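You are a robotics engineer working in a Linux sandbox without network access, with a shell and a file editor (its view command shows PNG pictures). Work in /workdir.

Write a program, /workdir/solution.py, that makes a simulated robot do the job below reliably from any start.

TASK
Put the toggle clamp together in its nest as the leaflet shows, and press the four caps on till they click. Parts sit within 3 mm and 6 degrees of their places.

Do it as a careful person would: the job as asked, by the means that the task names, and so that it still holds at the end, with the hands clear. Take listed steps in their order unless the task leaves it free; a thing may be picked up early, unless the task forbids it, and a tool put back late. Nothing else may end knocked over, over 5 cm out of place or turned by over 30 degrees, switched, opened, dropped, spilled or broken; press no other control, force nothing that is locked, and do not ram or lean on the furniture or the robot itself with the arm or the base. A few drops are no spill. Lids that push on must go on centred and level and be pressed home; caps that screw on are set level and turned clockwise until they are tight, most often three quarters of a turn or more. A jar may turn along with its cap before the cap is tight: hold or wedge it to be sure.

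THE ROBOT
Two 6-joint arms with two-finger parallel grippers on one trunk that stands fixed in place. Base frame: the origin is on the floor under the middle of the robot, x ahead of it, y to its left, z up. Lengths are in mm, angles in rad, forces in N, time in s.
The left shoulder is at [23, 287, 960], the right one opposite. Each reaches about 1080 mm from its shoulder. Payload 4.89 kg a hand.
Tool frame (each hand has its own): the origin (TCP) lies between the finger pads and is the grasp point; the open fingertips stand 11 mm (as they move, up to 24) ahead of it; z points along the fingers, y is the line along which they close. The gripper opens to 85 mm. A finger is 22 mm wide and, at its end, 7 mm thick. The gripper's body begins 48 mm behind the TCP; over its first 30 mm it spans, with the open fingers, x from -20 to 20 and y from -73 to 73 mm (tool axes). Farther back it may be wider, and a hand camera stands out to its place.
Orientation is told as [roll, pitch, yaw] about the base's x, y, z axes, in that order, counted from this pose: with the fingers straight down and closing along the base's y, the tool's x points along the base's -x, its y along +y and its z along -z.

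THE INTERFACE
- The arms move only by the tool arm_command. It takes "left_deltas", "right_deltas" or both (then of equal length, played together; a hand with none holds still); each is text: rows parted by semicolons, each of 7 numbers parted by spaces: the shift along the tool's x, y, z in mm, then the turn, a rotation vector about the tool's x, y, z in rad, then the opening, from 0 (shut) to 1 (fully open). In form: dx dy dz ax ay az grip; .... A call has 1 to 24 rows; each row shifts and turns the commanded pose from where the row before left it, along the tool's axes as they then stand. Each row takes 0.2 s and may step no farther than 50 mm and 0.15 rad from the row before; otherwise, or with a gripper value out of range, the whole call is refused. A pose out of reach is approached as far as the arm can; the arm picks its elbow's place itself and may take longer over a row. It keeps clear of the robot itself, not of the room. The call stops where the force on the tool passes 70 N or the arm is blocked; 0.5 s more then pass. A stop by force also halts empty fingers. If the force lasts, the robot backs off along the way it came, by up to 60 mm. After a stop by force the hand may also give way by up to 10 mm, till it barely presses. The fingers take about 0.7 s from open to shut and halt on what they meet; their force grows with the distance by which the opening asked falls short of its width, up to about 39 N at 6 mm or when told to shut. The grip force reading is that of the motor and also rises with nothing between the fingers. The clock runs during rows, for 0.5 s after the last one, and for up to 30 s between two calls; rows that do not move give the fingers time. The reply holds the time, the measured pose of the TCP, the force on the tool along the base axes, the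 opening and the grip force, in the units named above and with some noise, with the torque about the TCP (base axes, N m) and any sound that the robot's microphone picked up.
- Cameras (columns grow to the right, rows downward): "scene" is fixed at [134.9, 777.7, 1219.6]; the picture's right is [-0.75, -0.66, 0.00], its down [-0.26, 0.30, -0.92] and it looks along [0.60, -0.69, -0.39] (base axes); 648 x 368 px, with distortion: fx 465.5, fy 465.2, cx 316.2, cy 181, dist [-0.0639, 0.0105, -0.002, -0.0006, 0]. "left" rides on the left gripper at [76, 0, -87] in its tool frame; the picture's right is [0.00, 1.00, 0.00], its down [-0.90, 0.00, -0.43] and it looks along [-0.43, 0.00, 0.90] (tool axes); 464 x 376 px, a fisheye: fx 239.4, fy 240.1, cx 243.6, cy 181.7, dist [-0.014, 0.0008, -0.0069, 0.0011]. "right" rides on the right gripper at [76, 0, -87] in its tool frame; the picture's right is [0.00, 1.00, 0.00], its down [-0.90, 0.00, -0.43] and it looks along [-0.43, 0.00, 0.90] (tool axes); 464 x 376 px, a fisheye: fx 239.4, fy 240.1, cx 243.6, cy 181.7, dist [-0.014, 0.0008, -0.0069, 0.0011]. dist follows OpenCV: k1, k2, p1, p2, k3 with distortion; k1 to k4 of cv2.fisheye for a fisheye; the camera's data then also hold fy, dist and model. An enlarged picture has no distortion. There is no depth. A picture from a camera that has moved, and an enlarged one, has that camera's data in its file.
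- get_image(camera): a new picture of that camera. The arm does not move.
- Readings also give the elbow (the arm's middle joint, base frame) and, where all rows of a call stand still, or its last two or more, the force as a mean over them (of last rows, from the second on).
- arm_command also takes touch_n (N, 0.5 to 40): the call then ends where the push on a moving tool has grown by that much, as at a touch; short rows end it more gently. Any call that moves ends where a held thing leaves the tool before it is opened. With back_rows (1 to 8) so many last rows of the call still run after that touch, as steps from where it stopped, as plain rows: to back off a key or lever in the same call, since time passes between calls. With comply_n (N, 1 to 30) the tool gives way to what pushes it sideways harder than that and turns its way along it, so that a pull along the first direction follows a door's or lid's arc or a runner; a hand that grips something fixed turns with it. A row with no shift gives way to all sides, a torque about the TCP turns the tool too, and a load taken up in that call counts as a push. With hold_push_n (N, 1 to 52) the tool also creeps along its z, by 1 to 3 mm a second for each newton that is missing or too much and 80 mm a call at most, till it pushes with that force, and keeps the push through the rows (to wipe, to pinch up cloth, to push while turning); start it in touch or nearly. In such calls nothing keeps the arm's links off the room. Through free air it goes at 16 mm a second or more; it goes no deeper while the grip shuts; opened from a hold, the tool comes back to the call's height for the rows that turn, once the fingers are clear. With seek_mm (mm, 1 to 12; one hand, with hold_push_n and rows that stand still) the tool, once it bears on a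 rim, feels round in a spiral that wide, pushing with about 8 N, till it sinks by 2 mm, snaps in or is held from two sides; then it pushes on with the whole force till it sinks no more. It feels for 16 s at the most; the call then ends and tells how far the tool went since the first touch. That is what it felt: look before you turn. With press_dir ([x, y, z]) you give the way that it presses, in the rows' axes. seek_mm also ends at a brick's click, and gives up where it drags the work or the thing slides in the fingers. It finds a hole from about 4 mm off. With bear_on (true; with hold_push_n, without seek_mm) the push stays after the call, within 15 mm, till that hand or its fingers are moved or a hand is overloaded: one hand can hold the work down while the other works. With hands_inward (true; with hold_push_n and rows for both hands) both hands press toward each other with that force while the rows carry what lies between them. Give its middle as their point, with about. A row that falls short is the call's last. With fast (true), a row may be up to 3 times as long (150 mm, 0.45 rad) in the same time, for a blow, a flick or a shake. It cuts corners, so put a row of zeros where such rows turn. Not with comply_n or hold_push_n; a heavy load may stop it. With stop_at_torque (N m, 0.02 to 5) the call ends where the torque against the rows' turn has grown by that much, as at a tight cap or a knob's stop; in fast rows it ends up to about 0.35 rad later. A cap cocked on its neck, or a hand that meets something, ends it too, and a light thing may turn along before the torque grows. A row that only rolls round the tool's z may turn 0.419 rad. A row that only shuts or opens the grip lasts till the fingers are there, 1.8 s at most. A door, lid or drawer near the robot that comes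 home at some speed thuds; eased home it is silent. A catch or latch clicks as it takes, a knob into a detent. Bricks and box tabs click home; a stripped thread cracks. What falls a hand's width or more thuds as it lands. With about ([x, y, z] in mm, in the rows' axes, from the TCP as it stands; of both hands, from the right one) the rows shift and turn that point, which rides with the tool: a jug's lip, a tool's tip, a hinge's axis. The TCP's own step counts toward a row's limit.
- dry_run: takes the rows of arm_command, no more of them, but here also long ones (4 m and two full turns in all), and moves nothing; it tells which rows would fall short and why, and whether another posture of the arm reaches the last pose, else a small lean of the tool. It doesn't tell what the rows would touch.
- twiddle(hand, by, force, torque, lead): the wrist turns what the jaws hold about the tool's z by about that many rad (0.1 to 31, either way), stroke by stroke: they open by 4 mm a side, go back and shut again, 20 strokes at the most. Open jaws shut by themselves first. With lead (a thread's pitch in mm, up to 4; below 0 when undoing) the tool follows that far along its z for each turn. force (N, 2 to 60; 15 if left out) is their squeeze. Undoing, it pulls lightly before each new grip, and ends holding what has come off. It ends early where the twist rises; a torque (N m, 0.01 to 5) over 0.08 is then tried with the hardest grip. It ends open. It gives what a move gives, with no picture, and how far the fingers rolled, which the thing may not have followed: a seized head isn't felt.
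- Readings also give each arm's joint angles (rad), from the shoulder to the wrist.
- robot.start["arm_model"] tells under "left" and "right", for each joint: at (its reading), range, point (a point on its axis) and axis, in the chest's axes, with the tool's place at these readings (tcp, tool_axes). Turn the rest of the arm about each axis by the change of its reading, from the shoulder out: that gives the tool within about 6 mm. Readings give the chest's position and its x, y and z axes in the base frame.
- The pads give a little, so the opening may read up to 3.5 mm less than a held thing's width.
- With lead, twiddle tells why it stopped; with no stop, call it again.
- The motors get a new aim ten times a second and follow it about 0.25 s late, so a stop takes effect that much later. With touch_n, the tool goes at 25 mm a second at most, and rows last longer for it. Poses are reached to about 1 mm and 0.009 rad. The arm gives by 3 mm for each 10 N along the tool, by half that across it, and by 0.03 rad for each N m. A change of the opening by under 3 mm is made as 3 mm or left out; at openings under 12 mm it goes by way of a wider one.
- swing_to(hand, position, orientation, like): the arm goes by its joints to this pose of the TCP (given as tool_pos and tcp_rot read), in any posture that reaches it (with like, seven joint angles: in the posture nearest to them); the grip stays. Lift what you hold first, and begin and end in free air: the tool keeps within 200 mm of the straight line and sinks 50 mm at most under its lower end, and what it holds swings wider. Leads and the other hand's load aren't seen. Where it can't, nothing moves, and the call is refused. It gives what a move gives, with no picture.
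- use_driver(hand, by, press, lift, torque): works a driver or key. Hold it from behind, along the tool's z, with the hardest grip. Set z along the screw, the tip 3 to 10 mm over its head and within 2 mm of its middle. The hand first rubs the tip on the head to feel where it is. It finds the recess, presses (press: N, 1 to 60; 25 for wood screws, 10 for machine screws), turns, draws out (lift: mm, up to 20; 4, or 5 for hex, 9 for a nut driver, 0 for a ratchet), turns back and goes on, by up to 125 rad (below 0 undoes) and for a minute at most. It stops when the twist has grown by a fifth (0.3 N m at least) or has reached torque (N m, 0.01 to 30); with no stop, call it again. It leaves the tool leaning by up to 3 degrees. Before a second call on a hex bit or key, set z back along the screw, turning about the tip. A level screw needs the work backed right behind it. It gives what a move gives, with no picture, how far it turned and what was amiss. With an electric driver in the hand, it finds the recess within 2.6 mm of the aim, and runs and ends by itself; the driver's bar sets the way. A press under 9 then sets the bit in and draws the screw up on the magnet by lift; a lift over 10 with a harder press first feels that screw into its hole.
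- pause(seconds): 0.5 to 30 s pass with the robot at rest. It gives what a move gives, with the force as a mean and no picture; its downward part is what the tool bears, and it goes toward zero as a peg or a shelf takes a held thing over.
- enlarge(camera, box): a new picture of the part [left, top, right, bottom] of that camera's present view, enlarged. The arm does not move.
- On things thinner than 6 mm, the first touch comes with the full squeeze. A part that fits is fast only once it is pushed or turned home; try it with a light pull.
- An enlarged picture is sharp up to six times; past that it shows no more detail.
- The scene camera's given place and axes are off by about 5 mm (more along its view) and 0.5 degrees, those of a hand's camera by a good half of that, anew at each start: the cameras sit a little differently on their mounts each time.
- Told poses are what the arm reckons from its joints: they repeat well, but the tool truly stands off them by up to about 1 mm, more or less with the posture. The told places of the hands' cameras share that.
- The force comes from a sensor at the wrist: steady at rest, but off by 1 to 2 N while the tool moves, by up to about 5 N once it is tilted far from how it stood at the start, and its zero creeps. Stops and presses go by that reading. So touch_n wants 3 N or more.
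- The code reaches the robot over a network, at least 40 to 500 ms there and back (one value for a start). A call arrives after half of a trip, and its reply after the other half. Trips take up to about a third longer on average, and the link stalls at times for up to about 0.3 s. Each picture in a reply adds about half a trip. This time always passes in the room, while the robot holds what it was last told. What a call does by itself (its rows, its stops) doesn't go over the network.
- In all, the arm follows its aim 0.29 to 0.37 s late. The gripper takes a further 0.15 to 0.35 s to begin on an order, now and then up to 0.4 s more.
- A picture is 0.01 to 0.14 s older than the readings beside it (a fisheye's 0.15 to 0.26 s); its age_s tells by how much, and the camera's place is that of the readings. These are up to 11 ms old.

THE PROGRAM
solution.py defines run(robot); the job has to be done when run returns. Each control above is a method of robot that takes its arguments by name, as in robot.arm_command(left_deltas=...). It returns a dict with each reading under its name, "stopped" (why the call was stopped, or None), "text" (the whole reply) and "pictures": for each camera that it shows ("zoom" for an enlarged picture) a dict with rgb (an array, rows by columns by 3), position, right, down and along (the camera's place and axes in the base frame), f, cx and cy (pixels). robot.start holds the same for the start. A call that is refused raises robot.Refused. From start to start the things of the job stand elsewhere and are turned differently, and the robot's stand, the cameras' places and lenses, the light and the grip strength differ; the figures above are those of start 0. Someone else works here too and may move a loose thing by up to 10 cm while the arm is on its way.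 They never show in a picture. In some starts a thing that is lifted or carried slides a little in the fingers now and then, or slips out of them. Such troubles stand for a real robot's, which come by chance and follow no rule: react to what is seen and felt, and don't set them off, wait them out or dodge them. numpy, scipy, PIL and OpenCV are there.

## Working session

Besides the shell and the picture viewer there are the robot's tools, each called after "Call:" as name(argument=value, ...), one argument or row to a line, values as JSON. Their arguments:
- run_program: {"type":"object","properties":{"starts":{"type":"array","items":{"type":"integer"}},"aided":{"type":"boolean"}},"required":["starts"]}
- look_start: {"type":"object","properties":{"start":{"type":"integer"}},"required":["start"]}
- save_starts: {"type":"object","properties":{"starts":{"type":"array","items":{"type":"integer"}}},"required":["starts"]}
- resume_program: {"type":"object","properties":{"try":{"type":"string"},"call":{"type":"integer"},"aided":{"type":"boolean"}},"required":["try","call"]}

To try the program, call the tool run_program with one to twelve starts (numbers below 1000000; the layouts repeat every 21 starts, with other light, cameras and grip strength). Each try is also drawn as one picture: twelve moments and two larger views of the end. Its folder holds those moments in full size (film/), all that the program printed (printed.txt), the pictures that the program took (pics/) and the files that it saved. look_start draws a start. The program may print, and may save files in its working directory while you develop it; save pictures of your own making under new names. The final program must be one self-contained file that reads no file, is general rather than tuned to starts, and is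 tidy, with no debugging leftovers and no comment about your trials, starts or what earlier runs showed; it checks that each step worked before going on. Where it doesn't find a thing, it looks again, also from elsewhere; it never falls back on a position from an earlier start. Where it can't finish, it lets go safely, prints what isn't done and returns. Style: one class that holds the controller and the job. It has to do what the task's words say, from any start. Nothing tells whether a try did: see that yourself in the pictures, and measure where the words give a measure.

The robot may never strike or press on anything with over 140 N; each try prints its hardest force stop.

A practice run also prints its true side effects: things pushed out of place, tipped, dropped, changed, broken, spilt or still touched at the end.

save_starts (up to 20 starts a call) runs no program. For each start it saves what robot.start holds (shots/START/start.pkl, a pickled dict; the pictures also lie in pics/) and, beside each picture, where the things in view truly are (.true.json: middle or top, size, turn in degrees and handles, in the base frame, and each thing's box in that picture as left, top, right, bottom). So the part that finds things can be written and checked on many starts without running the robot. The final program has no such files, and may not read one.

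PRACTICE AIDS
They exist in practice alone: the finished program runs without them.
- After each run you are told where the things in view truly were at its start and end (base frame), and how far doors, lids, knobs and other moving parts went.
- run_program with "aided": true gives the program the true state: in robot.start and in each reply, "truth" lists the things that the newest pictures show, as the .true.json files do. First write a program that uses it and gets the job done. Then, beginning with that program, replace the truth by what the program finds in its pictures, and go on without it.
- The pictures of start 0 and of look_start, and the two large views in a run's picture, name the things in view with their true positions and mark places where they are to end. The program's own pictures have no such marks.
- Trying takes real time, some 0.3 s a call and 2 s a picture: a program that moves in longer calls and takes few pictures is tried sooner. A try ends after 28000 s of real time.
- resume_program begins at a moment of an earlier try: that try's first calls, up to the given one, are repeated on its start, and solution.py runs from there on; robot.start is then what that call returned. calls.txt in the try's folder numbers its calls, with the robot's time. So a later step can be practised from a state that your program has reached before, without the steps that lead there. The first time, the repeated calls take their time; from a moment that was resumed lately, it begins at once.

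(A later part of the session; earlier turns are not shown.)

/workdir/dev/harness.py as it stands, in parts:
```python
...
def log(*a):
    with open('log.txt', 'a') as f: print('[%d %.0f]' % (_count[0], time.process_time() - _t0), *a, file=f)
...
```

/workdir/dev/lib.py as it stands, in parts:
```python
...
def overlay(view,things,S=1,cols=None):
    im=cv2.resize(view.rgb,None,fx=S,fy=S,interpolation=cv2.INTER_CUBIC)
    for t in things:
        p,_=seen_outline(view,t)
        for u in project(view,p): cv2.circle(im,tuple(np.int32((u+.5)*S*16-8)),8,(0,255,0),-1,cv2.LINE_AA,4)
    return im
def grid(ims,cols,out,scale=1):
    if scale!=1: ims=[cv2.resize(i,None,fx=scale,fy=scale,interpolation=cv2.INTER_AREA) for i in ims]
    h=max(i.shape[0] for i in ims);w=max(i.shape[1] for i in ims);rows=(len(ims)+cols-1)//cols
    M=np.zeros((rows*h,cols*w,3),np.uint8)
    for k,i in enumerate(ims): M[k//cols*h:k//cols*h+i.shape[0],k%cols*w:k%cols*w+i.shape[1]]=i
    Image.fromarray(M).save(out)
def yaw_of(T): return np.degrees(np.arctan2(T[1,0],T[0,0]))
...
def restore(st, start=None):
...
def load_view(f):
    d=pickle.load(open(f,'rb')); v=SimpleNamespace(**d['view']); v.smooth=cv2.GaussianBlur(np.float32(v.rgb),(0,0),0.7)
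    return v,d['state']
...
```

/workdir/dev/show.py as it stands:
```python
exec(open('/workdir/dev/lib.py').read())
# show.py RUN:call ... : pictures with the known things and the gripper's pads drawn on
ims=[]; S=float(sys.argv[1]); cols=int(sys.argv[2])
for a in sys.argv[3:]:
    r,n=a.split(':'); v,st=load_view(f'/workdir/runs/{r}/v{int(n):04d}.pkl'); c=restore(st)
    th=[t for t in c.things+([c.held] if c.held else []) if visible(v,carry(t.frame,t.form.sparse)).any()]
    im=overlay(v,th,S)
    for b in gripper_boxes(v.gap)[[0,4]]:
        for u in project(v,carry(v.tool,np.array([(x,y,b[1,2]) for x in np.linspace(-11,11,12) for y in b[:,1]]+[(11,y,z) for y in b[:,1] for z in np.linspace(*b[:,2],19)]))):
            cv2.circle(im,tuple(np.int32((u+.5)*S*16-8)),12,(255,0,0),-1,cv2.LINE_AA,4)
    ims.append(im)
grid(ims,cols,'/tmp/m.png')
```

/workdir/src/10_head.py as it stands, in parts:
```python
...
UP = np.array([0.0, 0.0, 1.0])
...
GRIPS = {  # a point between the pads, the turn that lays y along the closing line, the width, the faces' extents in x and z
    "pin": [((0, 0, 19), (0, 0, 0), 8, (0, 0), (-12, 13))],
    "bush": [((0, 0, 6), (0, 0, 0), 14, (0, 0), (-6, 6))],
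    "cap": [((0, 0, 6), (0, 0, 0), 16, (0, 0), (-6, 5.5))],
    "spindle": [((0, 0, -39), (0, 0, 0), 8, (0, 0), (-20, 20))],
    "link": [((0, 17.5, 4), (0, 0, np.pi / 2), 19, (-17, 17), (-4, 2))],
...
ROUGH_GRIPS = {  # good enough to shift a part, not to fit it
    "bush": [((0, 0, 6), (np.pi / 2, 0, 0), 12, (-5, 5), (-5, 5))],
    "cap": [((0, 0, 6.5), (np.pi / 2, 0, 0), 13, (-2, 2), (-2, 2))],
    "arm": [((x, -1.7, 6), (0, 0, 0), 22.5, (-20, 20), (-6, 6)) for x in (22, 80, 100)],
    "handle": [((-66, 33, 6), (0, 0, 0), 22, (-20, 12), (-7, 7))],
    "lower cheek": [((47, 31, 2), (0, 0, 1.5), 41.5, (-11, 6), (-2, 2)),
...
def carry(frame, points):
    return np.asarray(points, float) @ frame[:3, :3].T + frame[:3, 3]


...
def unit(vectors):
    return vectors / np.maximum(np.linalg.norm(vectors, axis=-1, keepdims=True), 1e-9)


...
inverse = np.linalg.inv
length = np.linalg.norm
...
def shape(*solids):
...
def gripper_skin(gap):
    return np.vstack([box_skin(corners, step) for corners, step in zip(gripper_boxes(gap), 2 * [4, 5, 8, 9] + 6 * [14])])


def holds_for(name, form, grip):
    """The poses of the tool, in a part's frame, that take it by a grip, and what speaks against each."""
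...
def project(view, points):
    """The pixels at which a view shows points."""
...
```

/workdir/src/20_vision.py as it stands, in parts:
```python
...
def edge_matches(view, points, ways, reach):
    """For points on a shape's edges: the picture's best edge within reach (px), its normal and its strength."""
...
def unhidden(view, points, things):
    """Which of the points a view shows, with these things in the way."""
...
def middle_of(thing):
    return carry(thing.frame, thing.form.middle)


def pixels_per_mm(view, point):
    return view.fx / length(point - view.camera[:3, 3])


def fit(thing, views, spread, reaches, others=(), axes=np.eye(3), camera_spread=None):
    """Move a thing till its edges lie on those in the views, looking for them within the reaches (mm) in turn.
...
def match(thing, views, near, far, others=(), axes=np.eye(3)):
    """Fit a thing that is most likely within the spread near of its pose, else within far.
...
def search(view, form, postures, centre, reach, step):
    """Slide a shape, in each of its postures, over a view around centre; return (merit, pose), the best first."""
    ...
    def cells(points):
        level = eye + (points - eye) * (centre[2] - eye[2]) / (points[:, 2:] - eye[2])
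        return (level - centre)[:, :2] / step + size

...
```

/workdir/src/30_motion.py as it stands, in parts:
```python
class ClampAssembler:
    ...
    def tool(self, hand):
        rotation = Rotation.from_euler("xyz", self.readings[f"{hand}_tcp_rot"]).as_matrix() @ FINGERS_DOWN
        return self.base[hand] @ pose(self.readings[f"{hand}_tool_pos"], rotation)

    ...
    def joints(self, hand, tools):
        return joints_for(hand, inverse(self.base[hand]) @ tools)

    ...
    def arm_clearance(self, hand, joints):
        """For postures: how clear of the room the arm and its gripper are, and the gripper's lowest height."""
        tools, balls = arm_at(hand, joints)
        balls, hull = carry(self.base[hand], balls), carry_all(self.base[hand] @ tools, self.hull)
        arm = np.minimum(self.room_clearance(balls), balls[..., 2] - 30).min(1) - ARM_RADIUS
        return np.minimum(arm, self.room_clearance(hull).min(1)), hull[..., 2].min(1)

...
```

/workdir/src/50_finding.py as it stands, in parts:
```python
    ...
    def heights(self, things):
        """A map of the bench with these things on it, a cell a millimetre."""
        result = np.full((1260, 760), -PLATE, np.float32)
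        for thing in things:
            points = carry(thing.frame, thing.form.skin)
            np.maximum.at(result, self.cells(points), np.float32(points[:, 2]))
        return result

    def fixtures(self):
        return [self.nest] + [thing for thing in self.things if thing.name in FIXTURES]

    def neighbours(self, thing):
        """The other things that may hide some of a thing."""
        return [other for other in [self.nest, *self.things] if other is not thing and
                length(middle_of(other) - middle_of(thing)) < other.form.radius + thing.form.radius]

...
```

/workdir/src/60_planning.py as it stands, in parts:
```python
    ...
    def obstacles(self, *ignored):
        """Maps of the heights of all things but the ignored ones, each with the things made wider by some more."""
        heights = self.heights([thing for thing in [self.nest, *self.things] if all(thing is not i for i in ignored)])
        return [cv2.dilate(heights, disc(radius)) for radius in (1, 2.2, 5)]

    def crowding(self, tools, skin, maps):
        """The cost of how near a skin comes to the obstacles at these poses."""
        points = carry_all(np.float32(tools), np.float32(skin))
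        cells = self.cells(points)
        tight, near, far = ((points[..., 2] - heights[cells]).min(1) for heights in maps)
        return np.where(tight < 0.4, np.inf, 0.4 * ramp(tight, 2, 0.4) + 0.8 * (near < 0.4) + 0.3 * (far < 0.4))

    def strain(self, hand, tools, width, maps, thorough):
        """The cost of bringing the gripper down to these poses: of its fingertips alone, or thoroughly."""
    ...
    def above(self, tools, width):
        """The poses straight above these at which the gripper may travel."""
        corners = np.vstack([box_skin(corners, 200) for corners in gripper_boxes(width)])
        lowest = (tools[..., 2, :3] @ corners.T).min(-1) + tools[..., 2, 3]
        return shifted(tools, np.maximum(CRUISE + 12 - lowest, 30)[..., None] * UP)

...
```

```bash
cd /workdir && F='s/REPLY \{[^}]*\} \|//; s/stopped in row//; s/the commanded pose.*//'; W=170 dev/lg 011_start23 260 296 | sed -E "$F"; echo; W=170 dev/lg 011_start27 104 116 | sed -E "$F"; echo; W=170 dev/lg 011_start37 172 250 | sed -E "$F"; python - <<'E'
import re,glob,numpy as np,collections
np.set_printoptions(precision=1,suppress=True,linewidth=200)
for f in sorted(glob.glob('/workdir/runs/011_start*/log.txt')):
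    d=collections.defaultdict(list); hand=None
    for l in open(f):
        m=re.search(r'MOVE (.*) (right|left)',l)
        if m: name,hand=m.groups()
        m=re.search(r'in hand \[(.*?)\] \[(.*?)\] (\S+)',l)
        if m: d[hand,name in('pin','bush','cap')].append([float(x) for x in (m[1]+' '+m[2]).split()]+[float(m[3])*10])
    for k,v in sorted(d.items()): print(f[-15:-8],k,len(v),np.mean(v,0),np.std(v,0))
E
```

```text
260 MOVE link right final cost 1.1 fall 0 from [399. 106. 10.] tilts [4, 5]
263 pinpoint [-0.1 0.1 2.3] [0.1 -0. 0.] 0.96 z 10.3
265 reached [0.4 -0. -4.9]
267 picked 18.8
270 in hand [-0.2 0.9 0.1] [-0.2 -0.2 0.] 0.98
274   12 (right hand): TOUCH; 
276 set down link [400. 106. 13.] off [1.5 -0.4 3.1]
278 MOVE link right final cost 0.9 fall 0 from [401. 106. 13.] tilts [2, 0]
281 pinpoint [0.1 0. -0.1] [-0.2 0.6 0.2] 0.99 z 10.7
283   16 (right hand): TOUCH; 
283 reached [-0.5 0.8 -2.4]
285 picked 19.2
288 in hand [-0.2 0.2 0.4] [-0.3 -0.1 0.4] 0.98
291 inserted [0. -0.3 0.3] [0.3, -0.2, -0.1]
295 seated link [0.3 0.2 -0.7] [-0.3 0. -0.3] 1.0
295 STEP upper cheek [0. 0. 36.]

105 picked 7.9
108 in hand [-0.2 -0. -0.2] [0. -0. 0.] 0.96
110   6 (right hand): TOUCH; 
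111  the right tool went since the first touch: [-2.5, -1.4, 0.0] /  4 (right hand): it sank and bears again, or is
111 inserted [2. -1.5 0.9] [-0.5, -0.3, 0.4]
115 seated pin [0.3 0.8 0.7] [0.7 0.1 0.] 1.0
115 STEP pin [50. 66. 13.]

172 seated pin [0.3 0.4 -0.2] [0.7 -0.1 0.] 1.0
172 STEP lower cheek [0. 0. 20.]
177 MOVE lower cheek left cost 3.1 fall 0 from [-392. 134. 9.] tilts [2, 19]
180 pinpoint [-0.1 0. 0.1] [-0. 0.1 -0.1] 0.95 z 9.4
182 reached [0.5 0.2 0.2]
185 PICK FAILED 47.6
189 STOCK - [('lower cheek', -392, 134, 9)] + [('lower cheek', -404, 139, 9)]
189 MOVE lower cheek left cost 3.2 fall 0 from [-404. 139. 9.] tilts [10, 29]
192 pinpoint [-0.1 0.2 -0.2] [0.3 -0.2 -0.1] 0.9 z 9.2
194 reached [-0.2 -0.1 0.5]
197 PICK FAILED 47.6
201 STOCK - [('lower cheek', -404, 139, 8)] + [('lower cheek', -378, 139, 9)]
205 MOVE lower cheek left cost 2.9 fall 0 from [-378. 139. 9.] tilts [10, 29]
208 pinpoint [-0.2 0.1 -0.2] [0.1 0.2 -0.1] 0.92 z 9.3
210 reached [-0.3 -0.5 -0.8]
213 PICK FAILED 47.6
217 STOCK - [('lower cheek', -379, 139, 9)] + [('lower cheek', -345, 139, 9)]
221 MOVE lower cheek left cost 2.9 fall 0 from [-345. 139. 9.] tilts [5, 24]
224 pinpoint [-0.1 0.3 -0.3] [0.5 0.1 -0.1] 0.94 z 9.5
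226 reached [-0.4 0.4 -0.1]
227  stops so far: 1, the hardest at 70 N /  1 (left hand): the force on the tool passed its limit at 70 N (the readings are from after the stop);
228  stops so far: 1, the hardest at 70 N
229  stops so far: 1, the hardest at 70 N
229 PICK FAILED 47.2
230  stops so far: 1, the hardest at 70 N
232  stops so far: 1, the hardest at 70 N
233 STOCK - [('lower cheek', -345, 139, 9)] + [('lower cheek', -322, 140, 9)]
234  stops so far: 1, the hardest at 70 N
236  stops so far: 1, the hardest at 70 N
237 MOVE lower cheek left cost 2.7 fall 0 from [-322. 139. 8.] tilts [2, 19]
238  stops so far: 1, the hardest at 70 N
239  stops so far: 1, the hardest at 70 N
240 pinpoint [-0.1 0.2 -0.2] [0.3 0.1 -0.1] 0.93 z 9.2
241  stops so far: 1, the hardest at 70 N
242  stops so far: 1, the hardest at 70 N
242 reached [0.2 -0.1 0.1]
243  stops so far: 1, the hardest at 70 N
244  stops so far: 1, the hardest at 70 N
244 picked 41.6
245  stops so far: 1, the hardest at 70 N
246  stops so far: 1, the hardest at 70 N
247  stops so far: 1, the hardest at 70 N
248  stops so far: 1, the hardest at 70 N
249  stops so far: 1, the hardest at 70 N
249 set down lower cheek [-282. -50. -6.] off [-0.5 -0.5 0.3]
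250  stops so far: 1, the hardest at 70 N
start21 ('left', False) 8 [-0.5 -0.6  1.2  0.1 -1.  -0.   9.7] [0.3 0.2 0.6 0.4 1.3 0.3 0.2]
start21 ('left', True) 4 [-0.2 -0.2  0.4  0.   0.   0.   9.4] [0.2 0.1 0.3 0.  0.  0.  0.3]
start21 ('right', False) 4 [ 0.2 -0.1  0.1 -0.1 -0.1 -0.1  9.3] [0.6 0.1 0.2 0.2 0.2 0.1 0.5]
start21 ('right', True) 6 [ 0.1  0.1 -0.1  0.1 -1.  -0.   9.3] [0.7 0.1 1.3 0.1 2.3 0.  0.6]
start23 ('left', False) 5 [-0.2 -0.1  2.   0.1 -0.4  0.   9.3] [0.7 0.6 4.  0.4 0.5 0.3 0.4]
start23 ('left', True) 2 [-0.2  0.7  0.4  0.   0.   0.   9.9] [0.  0.1 0.1 0.  0.  0.  0.1]
start23 ('right', False) 4 [-0.1  0.2  0.1  0.  -0.   0.2  9.8] [0.1 0.6 0.2 0.3 0.3 0.2 0.1]
start23 ('right', True) 8 [-0.8  0.3  1.5  0.1 -0.4  0.   9.7] [0.6 0.3 1.5 0.1 0.4 0.1 0.5]
start27 ('left', False) 11 [ 0.1 -0.3  1.2  0.1 -0.6 -0.1  9. ] [0.2 0.1 0.3 0.2 0.2 0.1 0.1]
start27 ('right', False) 7 [-0.2 -0.  -0.5 -0.1 -1.4 -0.2  9.5] [0.4 0.4 1.  0.3 3.  0.3 0.4]
start27 ('right', True) 10 [-0.6  0.2  0.3  0.  -0.2  0.   9.6] [0.5 0.2 0.6 0.  0.4 0.  0.3]
start37 ('left', False) 12 [ 0.1 -0.3  0.8  0.2 -0.6 -0.2  9.6] [0.2 0.2 0.4 0.2 0.3 0.2 0.1]
start37 ('right', False) 6 [-0.3 -0.2 -0.8 -0.  -2.6  0.   8.8] [0.3 0.1 1.3 0.3 3.6 0.  0.6]
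start37 ('right', True) 10 [-0.6 -0.3  1.  -0.1 -0.2  0.   9.6] [0.7 0.2 0.9 0.2 0.4 0.  0.4]
start39 ('left', False) 16 [ 0.1 -0.5  1.   0.2 -0.6  0.   9.4] [0.2 0.2 0.3 0.3 0.2 0.1 0.1]
start39 ('left', True) 2 [-0.8 -0.2  0.8 -0.1 -0.4  0.   9.9] [0.7 0.1 0.7 0.1 0.4 0.  0.1]
start39 ('right', False) 4 [-0.1 -0.2  0.4 -0.1 -0.2  0.   9.6] [0.3 0.1 0.3 0.2 0.2 0.1 0.3]
start39 ('right', True) 4 [-0.5 -0.5  1.3 -0.1 -0.6 -0.   9.9] [0.4 0.1 1.  0.1 0.6 0.  0. ]
```

```bash
cd /workdir && export OMP_NUM_THREADS=1 OPENBLAS_NUM_THREADS=1; ls runs/011_start37 | grep -E "v0(17|18|22)" | tr '\n' ' '; python dev/show.py 1.15 3 011_start37:175 011_start37:177 011_start37:180 011_start37:189 011_start37:224 011_start37:233
```

```text
v0172.pkl v0175.pkl v0177.pkl v0180.pkl v0187.pkl v0189.pkl v0221.pkl v0224.pkl 
```

View /tmp/m.png

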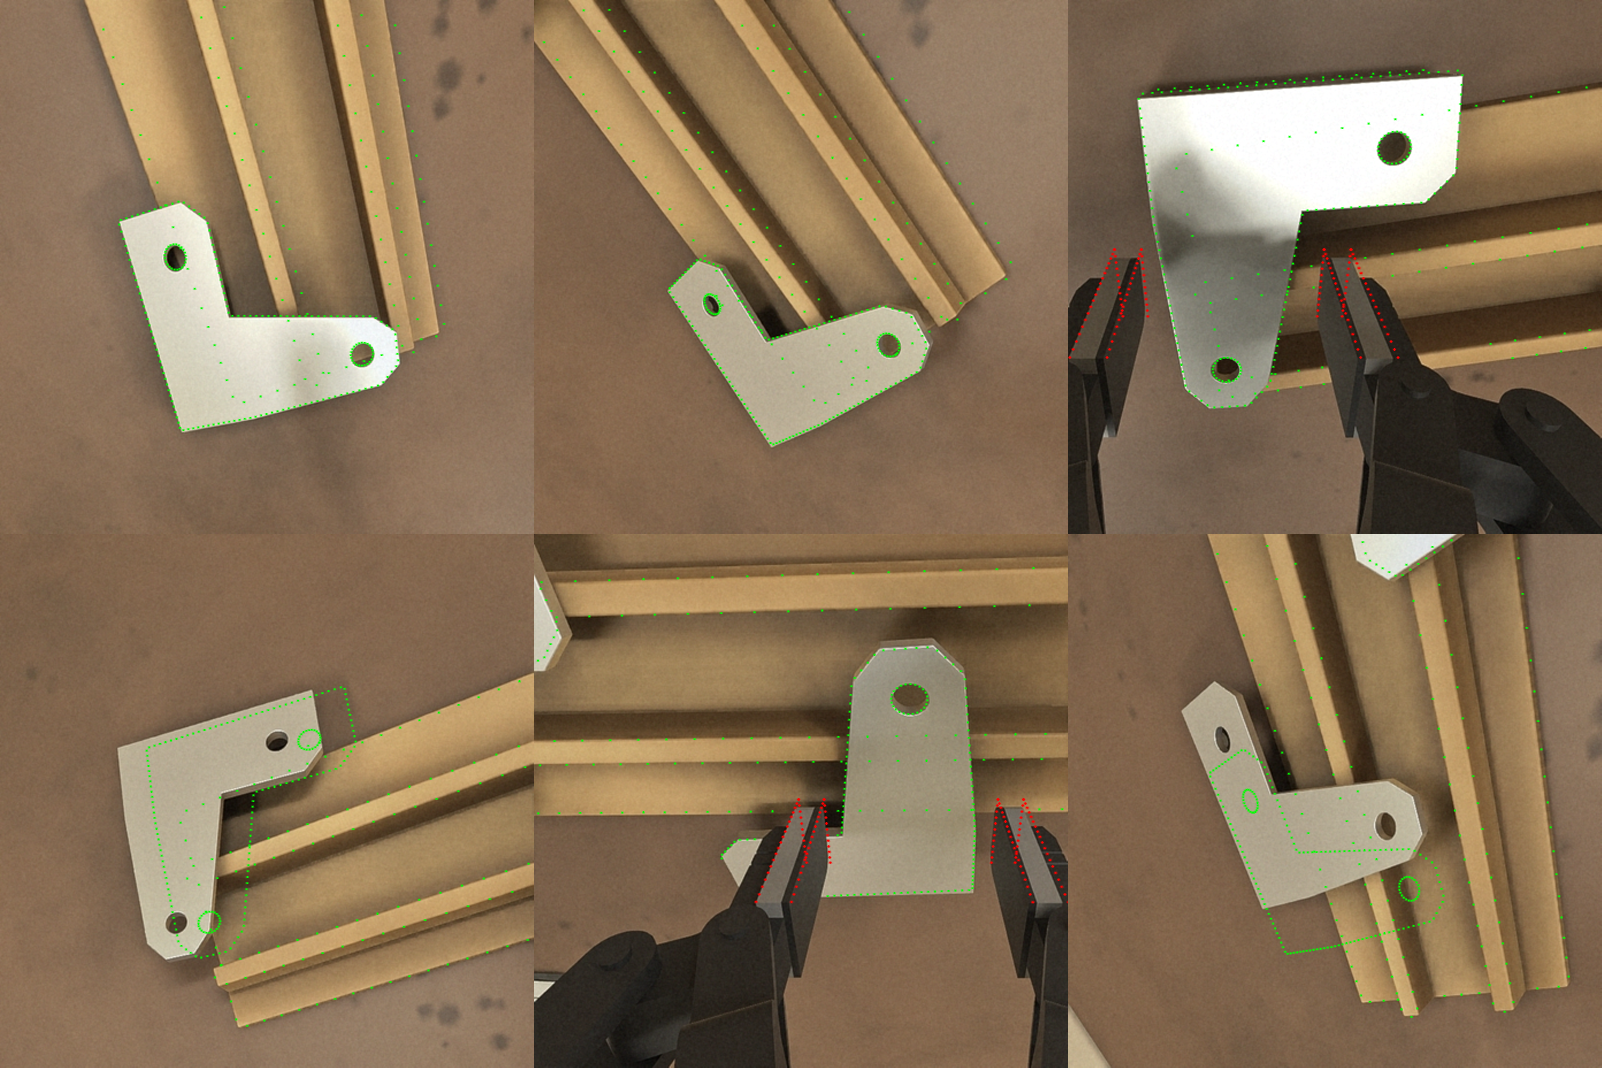

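```bash
cd /workdir && export OMP_NUM_THREADS=1 OPENBLAS_NUM_THREADS=1; python - <<'E'
import re,glob,numpy as np
for f in sorted(glob.glob('/workdir/runs/011_start*/log.txt')):
    for l in open(f):
        m=re.search(r'MOVE (.*) (right|left)',l)
        if m: name=m[0]
        m=re.search(r'in hand \[(.*?)\] \[(.*?)\] (\S+)',l)
        if m:
            v=np.array([float(x) for x in (m[1]+' '+m[2]).split()])
            if np.abs(v[:3]).max()>2.5 or np.abs(v[3:]).max()>2: print(f[-15:-8],name,re.sub(' +',' ',l.strip()))
E
cat > /tmp/t.py <<'E'
exec(open('/workdir/dev/lib.py').read())
v,st=load_view('/workdir/runs/011_start37/v0180.pkl'); c=restore(st)
p=[t for t in c.things if t.name=='lower cheek'][0]; r=[t for t in c.things if t.name=='rest'][0]
print(carry(inverse(p.frame)@r.frame,[(x,y,24) for x in (-120,-40) for y in (-34,-26,8,16)]), np.degrees(np.arccos(p.frame[2,2])))
maps=c.obstacles(p)
for play in (3,2.5,2,1.5):
    PLAY=play
    h=holds_for('lower cheek',p.form,GRIPS['lower cheek'][0])
    cost=c.strain('left',p.frame@h.tools,h.width,maps,True); ok=np.isfinite(cost)
    print(play,ok.sum(),(cost+h.costs)[ok].min() if ok.any() else None, np.isfinite(c.crowding(p.frame@h.tools,gripper_skin(35+2*play),maps)).sum())
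E
python /tmp/t.py
```

```text
start21 MOVE lower cheek left [147 103] in hand [-1.1 -0. 1.7] [-0.8 -4.4 -0.8] 0.92
start21 MOVE cap right [487 280] in hand [ 1.6 -0. -2.8] [ 0.2 -6.1 -0.1] 1.0
start23 MOVE pin right [70 94] in hand [-0.8 0. 3.8] [ 0.2 -0.9 -0. ] 0.98
start23 MOVE pin right [107 97] in hand [-1.3 0.3 2.9] [ 0.2 -0.8 -0. ] 1.0
start23 MOVE pin right [125 100] in hand [-1.7 0.5 2.6] [ 0.1 -0.9 -0.1] 0.96
start23 MOVE upper cheek left [311 167] in hand [-1.3 -0.6 9.9] [ 0.8 -1.3 0. ] 0.97
start27 MOVE spindle right [667 443] in hand [ 0. 0.3 -2.5] [ 0.5 -8.8 -0.1] 0.91
start37 MOVE pin right [128 156] in hand [-1.8 -0.6 2.6] [-0.4 -0.5 0. ] 1.0
start37 MOVE spindle right [712 476] in hand [ 0. -0.4 -3. ] [ 0.3 -8.8 0.1] 0.84
start37 MOVE spindle right [741 483] in hand [ 0.1 -0. -2.1] [-0.7 -6.1 -0. ] 0.86
[[ 53.59  87.04  -9.28]
 [ 54.35  79.22  -7.79]
 [ 57.6   45.98  -1.44]
 [ 58.36  38.16   0.05]
 [-26.04  79.37  -8.73]
 [-25.28  71.55  -7.23]
 [-22.03  38.31  -0.88]
 [-21.27  30.48   0.61]] 10.78300653276506
3 0 None 1174
2.5 0 None 1184
2 0 None 1251
1.5 0 None 1320
```

```bash
cd /workdir && export OMP_NUM_THREADS=1 OPENBLAS_NUM_THREADS=1; cat > /tmp/t.py <<'E'
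exec(open('/workdir/dev/lib.py').read())
v,st=load_view('/workdir/runs/011_start37/v0180.pkl'); c=restore(st)
p=[t for t in c.things if t.name=='lower cheek'][0]
maps=c.obstacles(p); hand='left'
print(c.leaflet.frame[:3,3],yaw_of(c.leaflet.frame),p.frame)
for g in GRIPS['lower cheek']+ROUGH_GRIPS['lower cheek'][1:]:
    h=holds_for('lower cheek',p.form,g); T=p.frame@h.tools
    cr=np.isfinite(c.crowding(T,np.vstack([gripper_skin(h.width),gripper_skin(h.width+6)]),maps))
    (lo,e),(hi,e2)=c.joints(hand,T),c.joints(hand,c.above(T,h.width))
    r1,r2=c.arm_clearance(hand,lo)[0],c.arm_clearance(hand,hi)[0]
    print(len(T),cr.sum(),(cr&e).sum(),(cr&e&e2).sum(),(cr&e&e2&(r1>4)).sum(),(cr&e&e2&(r2>4)).sum(), r1[cr&e&e2].max(initial=-99), r2[cr&e&e2].max(initial=-99), lo[cr][:,2].max(),hi[cr][:,2].max())
E
python /tmp/t.py
```

```text
[  4.11 224.53  -7.75] -9.278784236360938 [[  -0.98   -0.17    0.02 -361.94]
 [   0.17   -0.97    0.19  159.84]
 [  -0.01    0.19    0.98    9.4 ]
 [   0.      0.      0.      1.  ]]
1936 1174 0 0 0 0 -99.0 -99.0 0.0 0.0Traceback (most recent call last):
  File "/tmp/t.py", line 11, in <module>
    print(len(T),cr.sum(),(cr&e).sum(),(cr&e&e2).sum(),(cr&e&e2&(r1>4)).sum(),(cr&e&e2&(r2>4)).sum(), r1[cr&e&e2].max(initial=-99), r2[cr&e&e2].max(initial=-99), lo[cr][:,2].max(),hi[cr][:,2].max())
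                                                                                                                                                                  ~~~~~~~~~~~~~~~^^
    return umr_maximum(a, axis, None, out, keepdims, initial, where)
ValueError: zero-size array to reduction operation maximum which has no identity
```

```bash
cd /workdir && export OMP_NUM_THREADS=1 OPENBLAS_NUM_THREADS=1; cat > /tmp/t.py <<'E'
exec(open('/workdir/dev/lib.py').read())
v,st=load_view('/workdir/runs/011_start37/v0180.pkl'); c=restore(st)
p=[t for t in c.things if t.name=='lower cheek'][0]
maps=c.obstacles(p); hand='left'
for PLAY in (3,2):
  for bank in (-.25,-.2,-.15,-.1,.1,.2):
   for up,w in (((-5,-1),37),((-2,2),35.5),((-4,0),36)):
    g=((9, -1.5, 2), (bank, 0, 0), w, (-18, 16), up)
    h=holds_for('lower cheek',p.form,g); T=p.frame@h.tools
    cr=np.isfinite(c.crowding(T,np.vstack([gripper_skin(h.width),gripper_skin(h.width+2*PLAY)]),maps))
    (lo,e),(hi,e2)=c.joints(hand,T),c.joints(hand,c.above(T,h.width))
    ok=cr&e
    if ok.any() or up==(-2,2): print(PLAY,bank,up,len(T),cr.sum(),ok.sum(),(ok&e2).sum(), lo[cr][:,2].max(initial=0).round(2),hi[cr][:,2].max(initial=0).round(2), h.costs[ok].min(initial=9).round(2))
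E
python /tmp/t.py
```

```text
3 -0.25 (-2, 2) 1730 0 0 0 0.0 0.0 9.0
3 -0.2 (-2, 2) 1758 48 46 42 0.62 0.56 1.18
3 -0.15 (-2, 2) 1820 280 234 172 0.51 0.45 0.87
3 -0.15 (-4, 0) 1624 82 74 54 0.51 0.45 1.22
3 -0.1 (-5, -1) 1526 238 116 24 0.38 0.32 1.13
3 -0.1 (-2, 2) 1870 594 270 60 0.38 0.32 0.81
3 -0.1 (-4, 0) 1664 382 188 38 0.38 0.32 0.98
3 0.1 (-2, 2) 1566 1551 0 0 0.0 0.0 9.0
3 0.2 (-2, 2) 718 718 0 0 0.0 0.0 9.0
2 -0.25 (-2, 2) 1720 18 12 6 0.55 0.47 1.0
2 -0.2 (-2, 2) 1758 158 122 88 0.62 0.56 0.84
2 -0.2 (-4, 0) 1570 34 24 16 0.51 0.41 1.04
2 -0.15 (-5, -1) 1482 20 10 2 0.43 0.29 1.38
2 -0.15 (-2, 2) 1814 452 282 168 0.51 0.45 0.74
2 -0.15 (-4, 0) 1620 168 88 40 0.51 0.44 0.96
2 -0.1 (-5, -1) 1526 230 94 16 0.38 0.32 1.16
2 -0.1 (-2, 2) 1864 734 246 62 0.39 0.33 0.81
2 -0.1 (-4, 0) 1662 468 170 40 0.39 0.33 0.97
2 0.1 (-2, 2) 1538 1514 0 0 0.0 0.0 9.0
2 0.2 (-2, 2) 666 666 0 0 0.0 0.0 9.0
```

```bash
cd /workdir && export OMP_NUM_THREADS=1 OPENBLAS_NUM_THREADS=1; cat > /tmp/t.py <<'E'
exec(open('/workdir/dev/lib.py').read())
ims=[]
for r,n in (('011_start23',70),('011_start37',128),('011_start23',63),('011_start23',77)):
    n=max(int(f[-8:-4]) for f in glob.glob(f'/workdir/runs/{r}/v*.pkl') if int(f[-8:-4])<=n)
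    v,st=load_view(f'/workdir/runs/{r}/v{n:04d}.pkl'); c=restore(st)
    p=c.held or min([t for t in c.things if t.name=='pin'],key=lambda t:length(project(v,middle_of(t))-np.array(v.rgb.shape[:2])/2))
    m=project(v,middle_of(p)); S=3.2*4/pixels_per_mm(v,middle_of(p))*1.1
    im=overlay(v,[p],S); x,y=(m*S).astype(int); ims.append(im[max(y-280,0):y+280,max(x-200,0):x+200]); print(n,pixels_per_mm(v,middle_of(p)))
grid(ims,4,'/tmp/m.png')
E
python /tmp/t.py
```

```text
70 4.106739704638175
128 4.050824494718525
63 7.557624630407154
76 4.421431818257003
```

View /tmp/m.png

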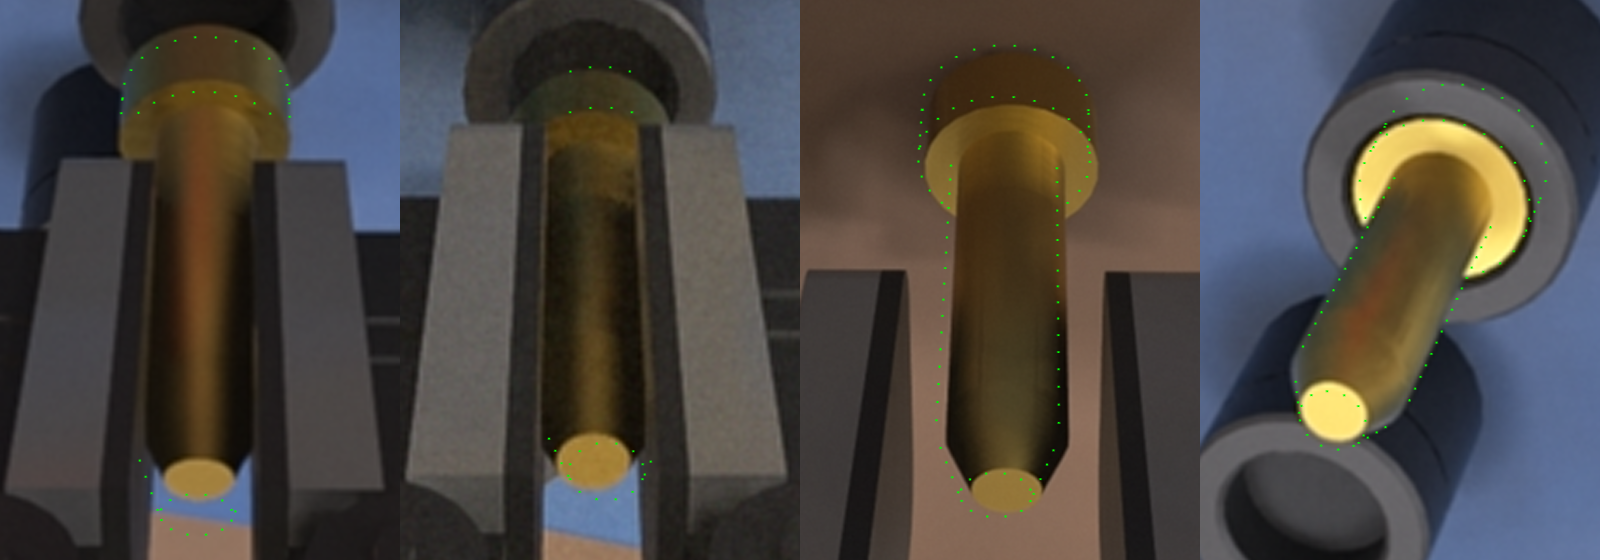

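```bash
cd /workdir && export OMP_NUM_THREADS=1 OPENBLAS_NUM_THREADS=1; cat > /tmp/t.py <<'E'
exec(open('/workdir/dev/lib.py').read())
import re,collections
cases=collections.defaultdict(list)
for f in sorted(glob.glob('/workdir/runs/011_start*/log.txt')):
    d=f[:-8]; ns=sorted(int(x[-8:-4]) for x in glob.glob(d+'/v*.pkl'))
    for l in open(f):
        m=re.search(r'MOVE (.*) (right|left).*tilts \[(\d+)',l)
        if m: name,tilt=m[1],int(m[3])
        m=re.match(r'\[(\d+) \d+\] pinpoint',l)
        if m and (tilt<25 ) and len(cases[name])<10:
            k=ns.index(int(m[1])); cases[name].append((d,ns[k-1],ns[k]))
# residual (mm, outward/upward) of each rim
for name in ('pin','bush','cap','spindle'):
    rows=[]
    for d,a,b in cases[name]:
        (v1,_),(v2,st)=load_view(f'{d}/v{a:04d}.pkl'),load_view(f'{d}/v{b:04d}.pkl'); c=restore(st)
        p=min([t for t in c.things if t.name==name],key=lambda t:length(middle_of(t)-v2.tool[:3,3]))
        tilt=0.002 if name!='spindle' else .03
        fit(p,[v1,v2],(2,2,2,tilt,tilt,.05),(2,1.4,1,.7,.5,.4),c.neighbours(p))
        rims=[e[0] for s in p.form.solids for e in s.edges]; ways=[e[1] for s in p.form.solids for e in s.edges]
        J,R,W=[],[],[]
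        for v in (v1,v2):
            for k,(pts,wy) in enumerate(zip(rims,ways)):
                P=carry(p.frame,pts); seen=unhidden(v,P,[p])
                if seen.sum()<2: continue
                P=P[seen]; out=unit(pts[seen]*(1,1,0))@p.frame[:3,:3].T; sc=pixels_per_mm(v,P[0])
                found,n,s=edge_matches(v,P,wy[seen]@p.frame[:3,:3].T,max(1.5,.9*sc)); px=project(v,P)
                g=lambda e:((project(v,P+.1*e)-px)*n).sum(1)*10/sc
                j=np.zeros((len(P),3+2*len(rims))); j[:,0]=g(np.eye(3)[0]); j[:,1]=g(np.eye(3)[1]); j[:,2]=g(UP)*(name=='spindle'); j[:,3+2*k]=g(out); j[:,4+2*k]=g(p.frame[:3,2])
                J.append(j);R.append(((found-px)*n).sum(1)/sc);W.append(s)
        J,R,W=np.vstack(J),np.hstack(R),np.hstack(W); x=np.zeros(J.shape[1])
        for _ in range(6):
            w=W/(1+((R-J@x)/.15)**2); x=np.linalg.solve((J.T*w)@J+.02*np.eye(len(x)),(J.T*w)@R)
        ground=c.heights(c.fixtures())[c.cells(middle_of(p))]
        rows.append(np.r_[x[3::2], x[4::2]+(p.frame[2,3]-ground)*(name!='spindle')])
    print(name,[(round(length(r[0][:2]),2),round(r[0][2],2)) for r in rims]); print(' dr,dz med',np.median(rows,0),'\n sd',np.std(rows,0))
E
python /tmp/t.py | sed 's/np.float64//g'
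```

```text
pin [((6.5), (0.0)), ((6.5), (6.0)), ((2.25), (37.0))]
 dr,dz med [ 0.17  0.02 -0.03  1.35  1.61  0.33] 
 sd [0.05 0.02 0.03 0.39 0.41 0.37]
bush [((6.9), (0.2)), ((6.9), (11.8)), ((4.5), (0.2)), ((4.5), (11.8))]
 dr,dz med [-0.24  0.    0.09  0.3  11.11 10.45 11.21 11.78] 
 sd [0.11 0.04 0.08 0.17 0.8  0.74 0.84 0.73]
cap [((7.9), (0.1)), ((8.0), (11.5)), ((4.5), (0.0))]
 dr,dz med [ 0.01 -0.01  0.    0.91  0.71  0.64] 
 sd [0.09 0.02 0.05 2.3  2.31 2.28]
spindle [((8.0), (-83.0)), ((6.0), (-60.0)), ((4.0), (26.0)), ((6.5), (-18.7)), ((6.5), (-12.0)), ((6.5), (12.0)), ((6.5), (18.7))]
 dr,dz med [-0.05 -0.3  -0.29  0.23  0.29  0.2   0.15  0.04  0.18 -0.69  0.39  0.4  -0.21 -0.17] 
 sd [0.09 0.07 0.18 0.06 0.07 0.05 0.03 0.14 0.06 0.15 0.08 0.11 0.1  0.12]
```

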